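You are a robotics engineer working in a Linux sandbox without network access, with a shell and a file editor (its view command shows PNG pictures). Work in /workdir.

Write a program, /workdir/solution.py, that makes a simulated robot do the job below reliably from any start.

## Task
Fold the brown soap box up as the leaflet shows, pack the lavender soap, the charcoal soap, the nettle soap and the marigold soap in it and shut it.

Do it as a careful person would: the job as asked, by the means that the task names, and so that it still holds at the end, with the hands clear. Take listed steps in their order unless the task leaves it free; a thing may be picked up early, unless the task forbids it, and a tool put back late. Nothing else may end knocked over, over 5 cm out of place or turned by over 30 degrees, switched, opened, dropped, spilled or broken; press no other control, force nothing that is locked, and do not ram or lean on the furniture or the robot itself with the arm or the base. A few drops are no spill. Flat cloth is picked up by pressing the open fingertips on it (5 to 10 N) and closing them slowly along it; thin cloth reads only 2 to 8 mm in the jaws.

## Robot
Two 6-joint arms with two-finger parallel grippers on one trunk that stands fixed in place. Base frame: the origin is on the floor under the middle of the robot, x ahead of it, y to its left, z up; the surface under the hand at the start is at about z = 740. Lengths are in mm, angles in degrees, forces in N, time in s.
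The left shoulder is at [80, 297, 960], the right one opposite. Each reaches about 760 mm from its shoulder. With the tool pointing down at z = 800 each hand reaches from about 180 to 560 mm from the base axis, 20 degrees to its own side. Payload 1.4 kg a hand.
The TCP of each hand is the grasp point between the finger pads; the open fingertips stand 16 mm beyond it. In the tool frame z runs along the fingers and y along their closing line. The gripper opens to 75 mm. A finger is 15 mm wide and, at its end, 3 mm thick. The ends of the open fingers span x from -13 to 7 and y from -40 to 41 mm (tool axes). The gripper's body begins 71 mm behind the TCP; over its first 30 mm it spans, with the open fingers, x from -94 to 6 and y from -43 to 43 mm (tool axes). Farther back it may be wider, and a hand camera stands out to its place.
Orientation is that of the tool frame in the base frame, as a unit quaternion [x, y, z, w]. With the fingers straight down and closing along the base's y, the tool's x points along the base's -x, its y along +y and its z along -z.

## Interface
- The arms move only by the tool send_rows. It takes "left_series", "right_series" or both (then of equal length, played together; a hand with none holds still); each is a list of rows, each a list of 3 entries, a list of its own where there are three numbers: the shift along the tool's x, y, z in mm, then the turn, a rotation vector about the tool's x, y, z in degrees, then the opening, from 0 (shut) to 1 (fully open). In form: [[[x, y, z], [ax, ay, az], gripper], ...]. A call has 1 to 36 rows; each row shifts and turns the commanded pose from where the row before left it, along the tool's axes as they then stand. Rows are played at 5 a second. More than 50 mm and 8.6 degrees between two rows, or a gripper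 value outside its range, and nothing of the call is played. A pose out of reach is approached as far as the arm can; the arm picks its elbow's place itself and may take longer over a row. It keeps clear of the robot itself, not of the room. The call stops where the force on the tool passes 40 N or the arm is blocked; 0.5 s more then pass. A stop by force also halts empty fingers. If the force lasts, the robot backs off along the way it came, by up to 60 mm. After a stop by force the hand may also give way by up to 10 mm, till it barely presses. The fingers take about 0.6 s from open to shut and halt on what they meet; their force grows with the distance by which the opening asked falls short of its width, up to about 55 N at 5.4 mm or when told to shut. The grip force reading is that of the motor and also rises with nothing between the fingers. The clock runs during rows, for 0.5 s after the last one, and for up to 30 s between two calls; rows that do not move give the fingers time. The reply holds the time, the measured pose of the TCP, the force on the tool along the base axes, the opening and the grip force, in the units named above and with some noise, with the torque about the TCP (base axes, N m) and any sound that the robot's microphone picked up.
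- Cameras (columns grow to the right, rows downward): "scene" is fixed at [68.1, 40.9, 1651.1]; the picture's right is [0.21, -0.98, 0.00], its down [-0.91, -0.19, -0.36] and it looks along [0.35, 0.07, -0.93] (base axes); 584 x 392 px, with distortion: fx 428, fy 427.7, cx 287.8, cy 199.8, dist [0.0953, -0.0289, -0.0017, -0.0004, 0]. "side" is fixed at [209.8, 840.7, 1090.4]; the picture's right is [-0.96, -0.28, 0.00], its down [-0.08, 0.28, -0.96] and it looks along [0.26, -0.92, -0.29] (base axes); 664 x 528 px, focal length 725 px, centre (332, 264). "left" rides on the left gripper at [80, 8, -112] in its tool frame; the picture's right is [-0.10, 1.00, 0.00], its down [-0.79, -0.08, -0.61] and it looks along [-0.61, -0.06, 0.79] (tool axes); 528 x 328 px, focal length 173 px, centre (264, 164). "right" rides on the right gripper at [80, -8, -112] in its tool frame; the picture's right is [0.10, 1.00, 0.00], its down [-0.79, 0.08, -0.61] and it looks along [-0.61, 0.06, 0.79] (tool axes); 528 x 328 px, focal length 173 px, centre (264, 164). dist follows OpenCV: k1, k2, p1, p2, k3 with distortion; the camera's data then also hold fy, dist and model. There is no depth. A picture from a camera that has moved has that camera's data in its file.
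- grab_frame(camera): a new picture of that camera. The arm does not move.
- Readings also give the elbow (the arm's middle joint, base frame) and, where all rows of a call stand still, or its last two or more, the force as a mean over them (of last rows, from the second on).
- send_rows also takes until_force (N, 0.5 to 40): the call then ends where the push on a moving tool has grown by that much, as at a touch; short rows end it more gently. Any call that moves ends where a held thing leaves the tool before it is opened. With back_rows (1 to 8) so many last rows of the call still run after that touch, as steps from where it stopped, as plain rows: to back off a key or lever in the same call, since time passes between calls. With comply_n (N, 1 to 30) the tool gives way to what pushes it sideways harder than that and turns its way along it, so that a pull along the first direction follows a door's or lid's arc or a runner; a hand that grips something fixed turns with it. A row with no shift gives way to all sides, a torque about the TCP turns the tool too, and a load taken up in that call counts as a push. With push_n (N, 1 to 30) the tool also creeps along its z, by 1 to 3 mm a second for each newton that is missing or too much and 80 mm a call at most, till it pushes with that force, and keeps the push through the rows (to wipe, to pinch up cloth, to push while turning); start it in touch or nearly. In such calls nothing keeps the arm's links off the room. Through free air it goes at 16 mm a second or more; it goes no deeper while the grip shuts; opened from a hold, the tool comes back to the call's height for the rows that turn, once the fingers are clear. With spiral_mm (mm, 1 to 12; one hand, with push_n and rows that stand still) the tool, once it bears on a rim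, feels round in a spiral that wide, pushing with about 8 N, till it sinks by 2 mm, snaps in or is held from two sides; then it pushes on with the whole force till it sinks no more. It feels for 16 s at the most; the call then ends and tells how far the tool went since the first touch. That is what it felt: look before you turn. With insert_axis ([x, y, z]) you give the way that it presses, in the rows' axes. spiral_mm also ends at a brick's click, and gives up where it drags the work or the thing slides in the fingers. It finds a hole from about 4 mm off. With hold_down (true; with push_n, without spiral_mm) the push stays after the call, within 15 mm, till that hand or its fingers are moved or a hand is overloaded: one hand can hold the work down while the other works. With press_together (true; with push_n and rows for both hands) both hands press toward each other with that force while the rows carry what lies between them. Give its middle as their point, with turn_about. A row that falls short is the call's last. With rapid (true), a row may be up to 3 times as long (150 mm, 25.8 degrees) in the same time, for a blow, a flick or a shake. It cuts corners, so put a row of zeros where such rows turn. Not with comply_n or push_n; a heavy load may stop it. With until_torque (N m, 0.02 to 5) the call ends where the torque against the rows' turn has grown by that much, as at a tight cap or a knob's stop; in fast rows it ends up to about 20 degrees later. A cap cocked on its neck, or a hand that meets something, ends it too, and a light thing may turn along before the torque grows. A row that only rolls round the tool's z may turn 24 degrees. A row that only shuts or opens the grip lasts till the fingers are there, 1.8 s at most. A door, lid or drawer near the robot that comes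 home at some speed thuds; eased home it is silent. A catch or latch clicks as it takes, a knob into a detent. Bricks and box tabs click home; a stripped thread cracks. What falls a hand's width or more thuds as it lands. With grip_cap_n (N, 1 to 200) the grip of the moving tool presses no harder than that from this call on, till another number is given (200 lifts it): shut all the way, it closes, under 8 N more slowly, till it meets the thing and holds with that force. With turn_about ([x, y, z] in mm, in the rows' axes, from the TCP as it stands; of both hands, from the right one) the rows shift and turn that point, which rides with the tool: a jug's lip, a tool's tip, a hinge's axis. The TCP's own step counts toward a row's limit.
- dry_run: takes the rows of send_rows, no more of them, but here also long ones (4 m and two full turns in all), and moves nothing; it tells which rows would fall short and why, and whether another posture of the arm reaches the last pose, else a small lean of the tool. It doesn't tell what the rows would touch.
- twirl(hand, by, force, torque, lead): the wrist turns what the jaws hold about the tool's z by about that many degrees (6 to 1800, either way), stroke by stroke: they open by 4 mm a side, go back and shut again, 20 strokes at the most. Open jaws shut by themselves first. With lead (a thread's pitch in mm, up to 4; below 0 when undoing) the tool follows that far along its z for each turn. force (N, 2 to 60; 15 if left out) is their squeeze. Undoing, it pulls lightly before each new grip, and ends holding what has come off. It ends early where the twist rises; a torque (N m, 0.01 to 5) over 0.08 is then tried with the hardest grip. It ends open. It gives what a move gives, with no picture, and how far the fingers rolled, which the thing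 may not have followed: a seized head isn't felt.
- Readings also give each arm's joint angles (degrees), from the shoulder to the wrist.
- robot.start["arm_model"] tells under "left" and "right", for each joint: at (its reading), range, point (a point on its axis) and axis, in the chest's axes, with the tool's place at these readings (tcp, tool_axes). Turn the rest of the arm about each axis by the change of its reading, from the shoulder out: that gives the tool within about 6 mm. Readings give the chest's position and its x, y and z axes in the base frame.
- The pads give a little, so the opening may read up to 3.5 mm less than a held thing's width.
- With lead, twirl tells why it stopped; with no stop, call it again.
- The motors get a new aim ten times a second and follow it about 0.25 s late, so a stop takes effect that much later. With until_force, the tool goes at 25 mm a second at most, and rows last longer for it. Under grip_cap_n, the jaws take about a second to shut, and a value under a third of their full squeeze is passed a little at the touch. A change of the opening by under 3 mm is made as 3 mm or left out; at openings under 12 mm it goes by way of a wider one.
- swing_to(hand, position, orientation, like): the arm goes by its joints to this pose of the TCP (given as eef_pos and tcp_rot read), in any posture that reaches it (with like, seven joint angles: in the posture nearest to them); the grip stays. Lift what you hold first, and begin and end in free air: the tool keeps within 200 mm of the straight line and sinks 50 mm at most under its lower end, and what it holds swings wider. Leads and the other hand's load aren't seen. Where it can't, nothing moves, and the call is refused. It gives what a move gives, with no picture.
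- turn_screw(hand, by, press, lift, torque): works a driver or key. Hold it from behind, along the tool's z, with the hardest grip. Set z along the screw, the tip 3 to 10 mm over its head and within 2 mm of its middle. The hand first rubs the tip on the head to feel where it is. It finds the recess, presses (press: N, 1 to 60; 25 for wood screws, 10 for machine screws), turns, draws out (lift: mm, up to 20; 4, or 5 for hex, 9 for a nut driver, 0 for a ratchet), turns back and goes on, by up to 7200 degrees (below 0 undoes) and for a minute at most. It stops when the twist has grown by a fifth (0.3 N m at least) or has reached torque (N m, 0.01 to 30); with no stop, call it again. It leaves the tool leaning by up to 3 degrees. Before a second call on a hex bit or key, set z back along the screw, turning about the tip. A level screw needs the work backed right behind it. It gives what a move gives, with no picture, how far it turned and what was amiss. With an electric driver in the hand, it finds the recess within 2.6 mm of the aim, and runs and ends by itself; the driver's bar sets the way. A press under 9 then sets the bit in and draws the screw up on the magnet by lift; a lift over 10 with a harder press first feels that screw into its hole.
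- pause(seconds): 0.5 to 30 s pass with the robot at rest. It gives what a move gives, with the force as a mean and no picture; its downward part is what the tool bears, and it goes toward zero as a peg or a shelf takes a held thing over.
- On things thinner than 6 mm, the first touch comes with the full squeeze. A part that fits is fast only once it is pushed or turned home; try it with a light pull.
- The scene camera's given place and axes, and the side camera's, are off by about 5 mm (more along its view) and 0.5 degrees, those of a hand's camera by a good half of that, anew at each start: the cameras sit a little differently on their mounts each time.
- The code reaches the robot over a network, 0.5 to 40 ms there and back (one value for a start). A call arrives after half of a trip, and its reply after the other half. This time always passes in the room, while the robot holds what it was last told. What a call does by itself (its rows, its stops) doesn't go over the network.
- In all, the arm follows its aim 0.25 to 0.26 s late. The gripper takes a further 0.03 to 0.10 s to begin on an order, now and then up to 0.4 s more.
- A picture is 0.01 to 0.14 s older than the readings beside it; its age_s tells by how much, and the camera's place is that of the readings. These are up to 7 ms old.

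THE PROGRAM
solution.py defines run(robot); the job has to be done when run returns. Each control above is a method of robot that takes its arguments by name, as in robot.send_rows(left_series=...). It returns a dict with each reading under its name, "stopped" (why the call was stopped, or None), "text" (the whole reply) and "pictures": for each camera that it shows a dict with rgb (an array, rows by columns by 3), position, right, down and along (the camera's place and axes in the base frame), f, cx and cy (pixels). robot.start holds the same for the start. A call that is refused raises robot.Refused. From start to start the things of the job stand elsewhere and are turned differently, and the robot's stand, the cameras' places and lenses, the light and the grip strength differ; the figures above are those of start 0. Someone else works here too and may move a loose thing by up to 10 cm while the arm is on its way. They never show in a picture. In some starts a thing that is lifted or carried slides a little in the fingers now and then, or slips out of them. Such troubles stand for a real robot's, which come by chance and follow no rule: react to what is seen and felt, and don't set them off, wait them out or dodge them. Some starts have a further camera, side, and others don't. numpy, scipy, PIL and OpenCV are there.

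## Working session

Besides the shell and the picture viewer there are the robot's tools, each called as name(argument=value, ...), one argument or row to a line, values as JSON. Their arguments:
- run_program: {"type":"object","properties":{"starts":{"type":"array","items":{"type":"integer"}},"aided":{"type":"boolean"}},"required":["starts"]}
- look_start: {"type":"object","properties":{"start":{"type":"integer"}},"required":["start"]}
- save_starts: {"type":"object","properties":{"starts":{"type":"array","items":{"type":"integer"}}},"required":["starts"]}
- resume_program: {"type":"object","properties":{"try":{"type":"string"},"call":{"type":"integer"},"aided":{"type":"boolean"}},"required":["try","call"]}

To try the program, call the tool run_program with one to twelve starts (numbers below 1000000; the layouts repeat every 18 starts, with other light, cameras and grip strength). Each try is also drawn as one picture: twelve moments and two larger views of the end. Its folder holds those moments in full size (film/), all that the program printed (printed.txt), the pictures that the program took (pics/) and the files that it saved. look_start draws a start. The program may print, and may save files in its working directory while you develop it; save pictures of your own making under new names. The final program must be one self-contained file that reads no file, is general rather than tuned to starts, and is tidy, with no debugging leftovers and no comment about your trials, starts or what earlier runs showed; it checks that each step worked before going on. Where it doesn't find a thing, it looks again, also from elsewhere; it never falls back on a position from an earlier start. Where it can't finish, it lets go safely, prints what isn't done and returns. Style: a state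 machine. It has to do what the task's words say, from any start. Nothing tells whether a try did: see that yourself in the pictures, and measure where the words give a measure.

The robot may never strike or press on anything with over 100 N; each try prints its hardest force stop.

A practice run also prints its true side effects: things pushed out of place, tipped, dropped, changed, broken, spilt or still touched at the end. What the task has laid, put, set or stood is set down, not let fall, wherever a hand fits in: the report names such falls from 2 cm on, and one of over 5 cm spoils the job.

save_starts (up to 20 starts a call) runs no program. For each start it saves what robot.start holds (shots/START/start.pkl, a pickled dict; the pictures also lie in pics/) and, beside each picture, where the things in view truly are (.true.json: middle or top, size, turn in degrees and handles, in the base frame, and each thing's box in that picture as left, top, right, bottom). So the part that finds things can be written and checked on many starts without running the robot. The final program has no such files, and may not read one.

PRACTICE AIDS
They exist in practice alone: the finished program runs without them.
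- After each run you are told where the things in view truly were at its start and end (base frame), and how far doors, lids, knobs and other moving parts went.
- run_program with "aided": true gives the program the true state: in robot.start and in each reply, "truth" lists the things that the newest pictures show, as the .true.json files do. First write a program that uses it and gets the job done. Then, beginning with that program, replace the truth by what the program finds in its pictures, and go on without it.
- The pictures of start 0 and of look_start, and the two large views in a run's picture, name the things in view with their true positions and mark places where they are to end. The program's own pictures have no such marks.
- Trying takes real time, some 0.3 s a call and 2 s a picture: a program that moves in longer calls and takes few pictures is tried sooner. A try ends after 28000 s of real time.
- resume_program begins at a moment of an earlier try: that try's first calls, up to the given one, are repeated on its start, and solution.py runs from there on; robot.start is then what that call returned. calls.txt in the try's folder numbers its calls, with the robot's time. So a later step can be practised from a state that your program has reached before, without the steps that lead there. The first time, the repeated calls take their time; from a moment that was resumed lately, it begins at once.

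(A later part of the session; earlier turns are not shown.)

```bash
cd /workdir; ls; wc -l src/*.py; cat e.py
```

```text
__pycache__
dev.py
e.py
lab.py
last.sh
mk.sh
mont.py
old
outs.sh
ov.py
pics
runs
shots
show.py
solution.py
src
start0
sub.py
tab.py
ts.py
tt.py
v
vb.sh
verb.txt
   119 src/a_geom.py
   161 src/b_arm.py
   110 src/c_view.py
   177 src/d_box.py
   111 src/d_soap.py
   187 src/d_track.py
   186 src/e_rig.py
   159 src/f_setup.py
   290 src/g_fold.py
   125 src/h_soap.py
   189 src/i_shut.py
   207 src/j_main.py
   176 src/y_dev.py
  2197 total
CAM = lambda arm, n: ('side',) if n == 1 or arm.name == 'left' else ()
DEV.update(troubles=1, resume=[('073_start17',547),('073_start14',588)], verbose=dict.fromkeys(('fold_wing','crease_flap','lower_lid','tuck_flap','press_lid'), CAM), visits=3)
```

```bash
cd /workdir; cat src/i_shut.py src/j_main.py
```

```text
# ---------------------------------------------------------------- shutting the lid

def from_side(side, slant):
    """The tool's rotation, on the flat blank, that pinches a panel of the lid from beside it."""
    return rot([0, 90, 0]) @ orient(-90 * side, slant)


def scoop(rig, arm, rise, radius, v, behind=5, slant=60):
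    """The open fingers astride the lid's side edge, the lid standing at rise degrees."""
    return rig.on_box((END_U + radius * cos(rise) - behind, arm.side * v, radius * sin(rise)), -90 * arm.side, slant,
                      gap=OPENING)


def fold_flap(rig):
    """One hand holds the front wall; the other stands the lid up and turns the tuck flap over."""
    arm = rig.nearer(rig.box.y)
    s, holder, R = arm.side, rig.other(arm), from_side(arm.side, 60)
    rig.unsure = {"back": (10, 95), "lid": (-10, 70), "flap": (-10, 110)}

    def on_wall(z, gap=None, force=0):
        return rig.on_box((3.4 - END_U, -60 * s, z), 90 * s, 20, 0, gap, force=(0, 0, -force))

    def aim(back, lid, flap, gap=None, out=0):
        return rig.on_panel("flap", {"back": back, "lid": lid, "flap": flap},
                            vec(FLAP_U + 11, 42 * s, CARD / 2) - out * R[:, 2], R, gap)

    rig.swing({holder: [on_wall(80, 30)]})
    rig.move(holder, on_wall(24))
    rig.settle(holder)
    rig.pinch(holder)
    rig.move(holder, on_wall(24, 0, 10))
    rise = lid_rise(rig.box) + 4
    rig.swing({arm: [scoop(rig, arm, rise, 110, 170).shifted(50 * UP, OPENING)]})
    rig.move(arm, *[scoop(rig, arm, *way) for way in ((rise, 110, 160), (rise, 110, 98), (65, 115, 98, 15),
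                                                     (88, 135, 90, 32), (88, 185, 70, 32), (88, 188, 42, 32))])
    rig.settle(arm)
    rig.move(arm, aim(80, 8, 0, 8).trimmed(arm.aim.trim), step=8)
    rig.pinch(arm)
    for way in ((65, 10, 35), (50, 10, 75), (38, 8, 110), (32, 8, 124)):
        rig.move(arm, aim(*way))
    rig.move(arm, aim(36, 7, 90), aim(40, 6, 62))
    rig.grip(24, arm)
    rig.move(arm, aim(40, 6, 62, 24, 110))
    rig.move(holder, on_wall(24))
    rig.grip(30, holder)
    rig.box.folds.update({"back": 40, "lid": 4, "flap": 60})
    rig.lift(arm, holder)


def fold_wing(rig, arm):
    """One hand bears on a soap; the other stands the lid up by a wing, pinches that and turns it in."""
    s, holder, name, R = arm.side, rig.other(arm), arm.name + " wing", from_side(arm.side, 68)
    rise, lid = lid_rise(rig.box) + 4, rig.box.folds["lid"] + 2
    rig.unsure = {"back": (10, 95), "lid": (-10, 60), "flap": (20, 100), name: (-10, 110)}

    def on_soap(z, force=0):
        return rig.on_box((-24, -48 * s, z), 30 * s, 26, 31 * s, 0, force=(0, 0, -force))

    def aim(wing, gap=None, stand=72, out=0):
        return rig.on_panel(name, {"back": stand - lid, "lid": lid, name: wing},
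                            vec(182, 93 * s, CARD / 2) - out * R[:, 2], R, gap)

    rig.swing({holder: [on_soap(90)], arm: [scoop(rig, arm, rise, 108, 170).shifted(40 * UP, OPENING)]})
    rig.move(holder, on_soap(29), on_soap(27, 20), step=15)
    rig.move(arm, *[scoop(rig, arm, *way) for way in ((rise, 108, 160), (rise, 108, 98), (70, 108, 94, 30, 68))])
    rig.settle(arm)
    rig.move(arm, aim(0, 8).trimmed(arm.aim.trim), step=8)
    rig.settle(arm)
    rig.pinch(arm)
    for angles in ((20, 40, 60), (80, 100, 115, 128), (100, 80, 62)):
        rig.move(arm, *map(aim, angles))
    rig.move(arm, aim(62, 0, 52))
    rig.grip(20, arm)
    rig.move(arm, aim(62, 20, 52, 60))
    rig.box.folds.update({"back": 40, name: 60})
    rig.lift(holder)
    rig.park()


def crease_flap(rig):
    """A fingertip stands the lid up by the flap and lays that against it; pinching both, the hand bends the lid over."""
    arm = rig.nearer(rig.box.y)
    s, R = arm.side, from_side(arm.side, 25)
    back, lid, flap = (rig.box.folds[name] for name in ("back", "lid", "flap"))
    rig.unsure = {"back": (10, 95), "lid": (-10, 70), "flap": (-10, 115)}

    def on_flap(back, flap, down=0):
        place = rig.on_panel("flap", {"back": back, "flap": flap}, vec(FLAP_U + 20, 28 * s, 0), R).place
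        return rig.on_box(rig.box.local(place), -90 * s, 25, 0, 32, (0, -17 * s, TIP), (0, 0, -down))

    def astride(back, lid, depth, gap, off=0, down=0):
        """The far pad so far off the lid's outside, the fingertips so deep under the flap's crease."""
        return rig.on_panel("lid", {"back": back, "lid": lid}, vec(FLAP_U - depth, 28 * s, max(gap, 6) / 2 - off), R, gap,
                            (0, 0, -down))

    upright = 86 - lid
    rig.swing({arm: [on_flap(back - 9, flap).shifted(70 * UP, 32)]})
    rig.move(arm, on_flap(back - 9, flap))
    rig.settle(arm)
    rig.move(arm, *[on_flap(angle, flap) for angle in np.linspace(back + 5, upright, 4)], step=15)
    rig.trace({arm: [on_flap(upright, 75, 1.5), on_flap(upright, 100, 4), on_flap(upright, 125, 5),
                     astride(upright, lid, 22, 24, 6, 4), astride(upright, lid, 34, 17, 1, 2)]}, 3)
    rig.move(arm, astride(upright, lid, 34, 0))
    rig.pinch(arm)
    if lid < 15:
        for back, lid, down in ((70, 22, 6), (55, 38, 9), (48, 45, 5)):
            rig.move(arm, astride(back, lid, 34, 0, down=down))
    rig.move(arm, astride(48, 27, 34, 0))
    rig.move(arm, astride(46, 26, 34, 18), astride(44, 25, 15, 34, 2), astride(42, 24, -10, 50, 4),
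             astride(42, 24, -50, 50, 6), step=12)
    rig.box.folds.update({"back": 42, "lid": 24, "flap": 88})
    rig.park(arm)


def lower_lid(rig):
    """Two fingertips squeeze the wings in and carry the lid down by them, to between the side walls."""
    folds = dict(rig.box.folds)
    back, lid = folds["back"], folds["lid"]
    rig.unsure = {"back": (20, 95), "lid": (0, 95), "flap": (0, 100), "left wing": (20, 110), "right wing": (20, 110)}

    def aim(arm, back, lid, wing=None, squeeze=0, off=0, lead=0):
        s, name = arm.side, arm.name + " wing"
        place = rig.on_panel(name, {"back": back, "lid": lid, name: wing or folds[name]}, vec(203, 108 * s, -3 - off),
                             np.eye(3)).place
        force = -lead * sin(back + lid), -s * squeeze, lead * cos(back + lid)
        return rig.on_box(rig.box.local(place), 0, 20, -28 * s, 0, force=force)

    rig.swing({arm: [aim(arm, back, lid, off=15).shifted(vec(0, 30 * arm.side, 20), 0)] for arm in rig.arms})
    rig.together(lambda arm: [aim(arm, back, lid, off=6)], 15)
    rig.settle(*rig.arms)
    ways = [(back + 2, lid + 1, 75, 2), (back + 4, lid + 2, 90, 4), (55, 30, 98, 5), (68, 40, 98, 5, 0, 0.5),
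            (81, 50, 98, 5, 0, 0.7), (90, 58, 98, 5, 0, 1), (90, 66, 96, 5, 0, 1)]
    rig.trace({arm: [aim(arm, *way) for way in ways] for arm in rig.arms}, 3)
    rig.together(lambda arm: [aim(arm, 90, 66, 96), aim(arm, 90, 66, 90, off=12), aim(arm, 90, 66, 90, off=25)], 15)
    rig.box.folds.update({"back": 87, "lid": 71, "left wing": 87, "right wing": 87})
    rig.lift(*rig.arms)


def lid_slope(box):
    return 180 - box.folds["back"] - box.folds["lid"]


def tuck_flap(rig):
    """One fingertip holds the flap in past the front wall while the other presses the lid down."""
    arm = rig.nearer(rig.box.y)
    s, holder, slope = arm.side, rig.other(arm), lid_slope(rig.box)
    rig.unsure = {"back": (70, 95), "lid": (50, 100), "flap": (-20, 110)}

    def on_lid(slope, force=0, up=0):
        return rig.on_box((END_U + 1 - 52 * cos(slope), -28 * s, 42.5 + 52 * sin(slope) + up), 0, 8, 25 * s, 0,
                          force=(-0.2 * force, 0, -force))

    def aim(u, z, push=0):
        return rig.on_box((u, 20 * s, z), -90 * s, 24, 25 * s, 0, force=(push, 0, 0))

    rig.swing({holder: [on_lid(slope, up=50)]})
    rig.move(holder, on_lid(slope, up=7))
    rig.swing({arm: [aim(-84, 100)]})
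    rig.move(arm, aim(-84, 52), step=15)
    rig.settle(arm, holder, within=1.5)
    rig.trace({arm: [aim(-70, 51, 0.5), aim(-60, 51, 1.2)]}, 2)
    for slope, force in ((17, 3), (14, 5), (11, 7), (9, 9), (7, 11), (7, 13)):
        rig.move(holder, on_lid(slope, force), step=8)
        if rig.fingertip(holder)[2] < 51:
            break
    rig.move(holder, on_lid(7, 4))
    rig.move(arm, aim(-72, 54), aim(-84, 75), step=15)
    rig.box.folds.update({"back": 89, "lid": 84, "flap": 92})
    rig.lift(arm, holder)


def press_lid(rig):
    """Presses the lid's front down level with the walls."""
    arm = rig.nearer(rig.box.y)
    rig.unsure = {"lid": (60, 100)}

    def aim(z, force=0):
        return rig.on_box((-45, 0, z), -45 * arm.side, 10, 0, 0, force=(0, 0, -force))

    rig.swing({arm: [aim(110)]})
    rig.move(arm, aim(70))
    rig.settle(arm)
    for force in (0, 2, 4, 6, 9):
        rig.move(arm, aim(44, force), step=8)
        if rig.fingertip(arm)[2] < 45:
            break
    rig.lift(arm)


# ---------------------------------------------------------------- the states
# Each state looks at what is known, does one thing about it and comes round again to check that,
# or names the next state.

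def locate_soaps(rig):
    """Finds all four soaps: from above, and where that does not show them, with the hand cameras."""
    found = find_soaps(rig, [rig.overview()])
    for x, y in ((None, None), (400, 230), (470, 120), (330, 120)):
        for arm in rig.arms:
            if len(found) < len(SOAP_NAMES):
                if x:
                    rig.swing({arm: [Aim((x, y * arm.side, TABLE + 190), orient(-25 * arm.side, 35), OPENING)]})
                    rig.rest()
                found = {**find_soaps(rig, [rig.look(arm), rig.overview()]), **found}
                rig.park(arm)
    if len(found) < len(SOAP_NAMES):
        raise Trouble("not all soaps are to be seen")
    rig.soaps = found


def on_station(rig, x):
    """Whether the box stands at x on its lane; if not, clears the way or takes it there."""
    if (abs(rig.box.pose - (x, rig.lane, 0)) < (16, 22, 6)).all():
        return True
    shift_box(rig, x)
    rig.inspect()
    return False


def surveying(rig):
    survey(rig)
    locate_soaps(rig)
    rig.lane = choose_lane(rig)
    return clearing


def clearing(rig):
    for soap in in_the_way(rig, rig.lane):
        put_aside(rig, soap)
        locate_soaps(rig)
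        return clearing
    rig.inspect()
    return turning


def turning(rig):
    if abs(rig.box.heading) <= SKEW:
        return raising_sides
    turn_blank(rig)
    rig.inspect()
    return turning


def raising_sides(rig):
    for arm in rig.arms:
        if rig.box.folds[arm.name + " side"] < 76:
            raise_side(rig, arm)
            rig.inspect()
            return raising_sides
    return folding_back_ears


def folding_back_ears(rig):
    for arm in rig.arms:
        if rig.box.folds[arm.name + " back ear"] < 78:
            if on_station(rig, stations(rig)[0]):
                fold_ear(rig, arm, 1)
                rig.inspect()
            return folding_back_ears
    return easing_back


def easing_back(rig):
    if lid_rise(rig.box) > 26:
        return folding_front_ears
    if lid_rise(rig.box) > 6:
        raise_back(rig)
    else:
        tip_tray(rig)
    rig.inspect()
    return easing_back


def folding_front_ears(rig):
    for arm in rig.arms:
        if rig.box.folds[arm.name + " front ear"] < 72:
            if on_station(rig, stations(rig)[1]):
                fold_ear(rig, arm, -1)
                rig.inspect()
            return folding_front_ears
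    return folding_front


def folding_front(rig):
    if front_is_locked(rig.box):
        return seating_front
    if on_station(rig, stations(rig)[1]):
        if sum(front_folds(rig.box)) > 32:
            roll_front(rig)
        else:
            pry_front(rig)
        rig.inspect()
    return folding_front


def seating_front(rig):
    seat_front(rig)
    rig.inspect()
    if not front_is_locked(rig.box):
        return folding_front
    tray = [name for name in PANELS if name.split()[-1] in ("front", "top", "inner", "side", "ear")]
    rig.box.folds.update(dict.fromkeys(tray, 89.5))
    rig.box.fixed.update(tray)
    return packing


def packing(rig):
    if not on_station(rig, stations(rig)[2]):
        return packing
    locate_soaps(rig)
    loose = [soap for soap in rig.soaps.values() if not is_packed(rig, soap)]
    if not loose:
        return folding_flap
    pack_soap(rig, min(loose, key=lambda soap: np.hypot(soap.x - rig.box.x, soap.y - rig.box.y)))
    rig.inspect()
    return packing


def folding_flap(rig):
    if rig.box.folds["flap"] > 42:
        return folding_wings
    if on_station(rig, stations(rig)[2]):
        fold_flap(rig)
        rig.inspect()
    return folding_flap


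def folding_wings(rig):
    for arm in rig.arms:
        if rig.box.folds[arm.name + " wing"] < 45:
            if on_station(rig, stations(rig)[2]):
                fold_wing(rig, arm)
                rig.inspect()
            return folding_wings
    return creasing_flap


def creasing_flap(rig):
    if rig.box.folds["flap"] > 72:
        return lowering_lid
    if rig.box.folds["flap"] <= 42:
        return folding_flap
    crease_flap(rig)
    rig.inspect()
    return creasing_flap


def lowering_lid(rig):
    if lid_slope(rig.box) < 32:
        return tucking
    if on_station(rig, stations(rig)[2] + 18):
        lower_lid(rig)
        rig.inspect()
    return lowering_lid


def tucking(rig):
    slope = lid_slope(rig.box)
    if slope > 32:
        return lowering_lid
    if slope < 3 and rig.box.folds["flap"] > 70:
        return None
    if slope < 12 and rig.box.folds["flap"] > 70:
        press_lid(rig)
    else:
        tuck_flap(rig)
    rig.inspect()
    return tucking


def recover(rig):
    """After a step has gone wrong: lets go, and looks at what has become of the box."""
    for _ in range(2):
        try:
            rig.let_go()
            if rig.lane is not None:
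                rig.inspect()
            return
        except (Trouble, rig.robot.Refused) as trouble:
            print("while letting go:", trouble)


def run(robot):
    rig, state, visits = Rig(robot), surveying, {}
    while state:
        visits[state] = visits.get(state, 0) + 1
        if visits[state] > (14 if state in (clearing, packing) else 8):
            print("Not done: gave up while %s." % state.__name__.replace("_", " "))
            return
        try:
            state = state(rig)
        except (Trouble, robot.Refused) as trouble:
            print("%s: %s" % (state.__name__.replace("_", " "), trouble))
            recover(rig)
    print("The box is folded, packed and shut.")
```

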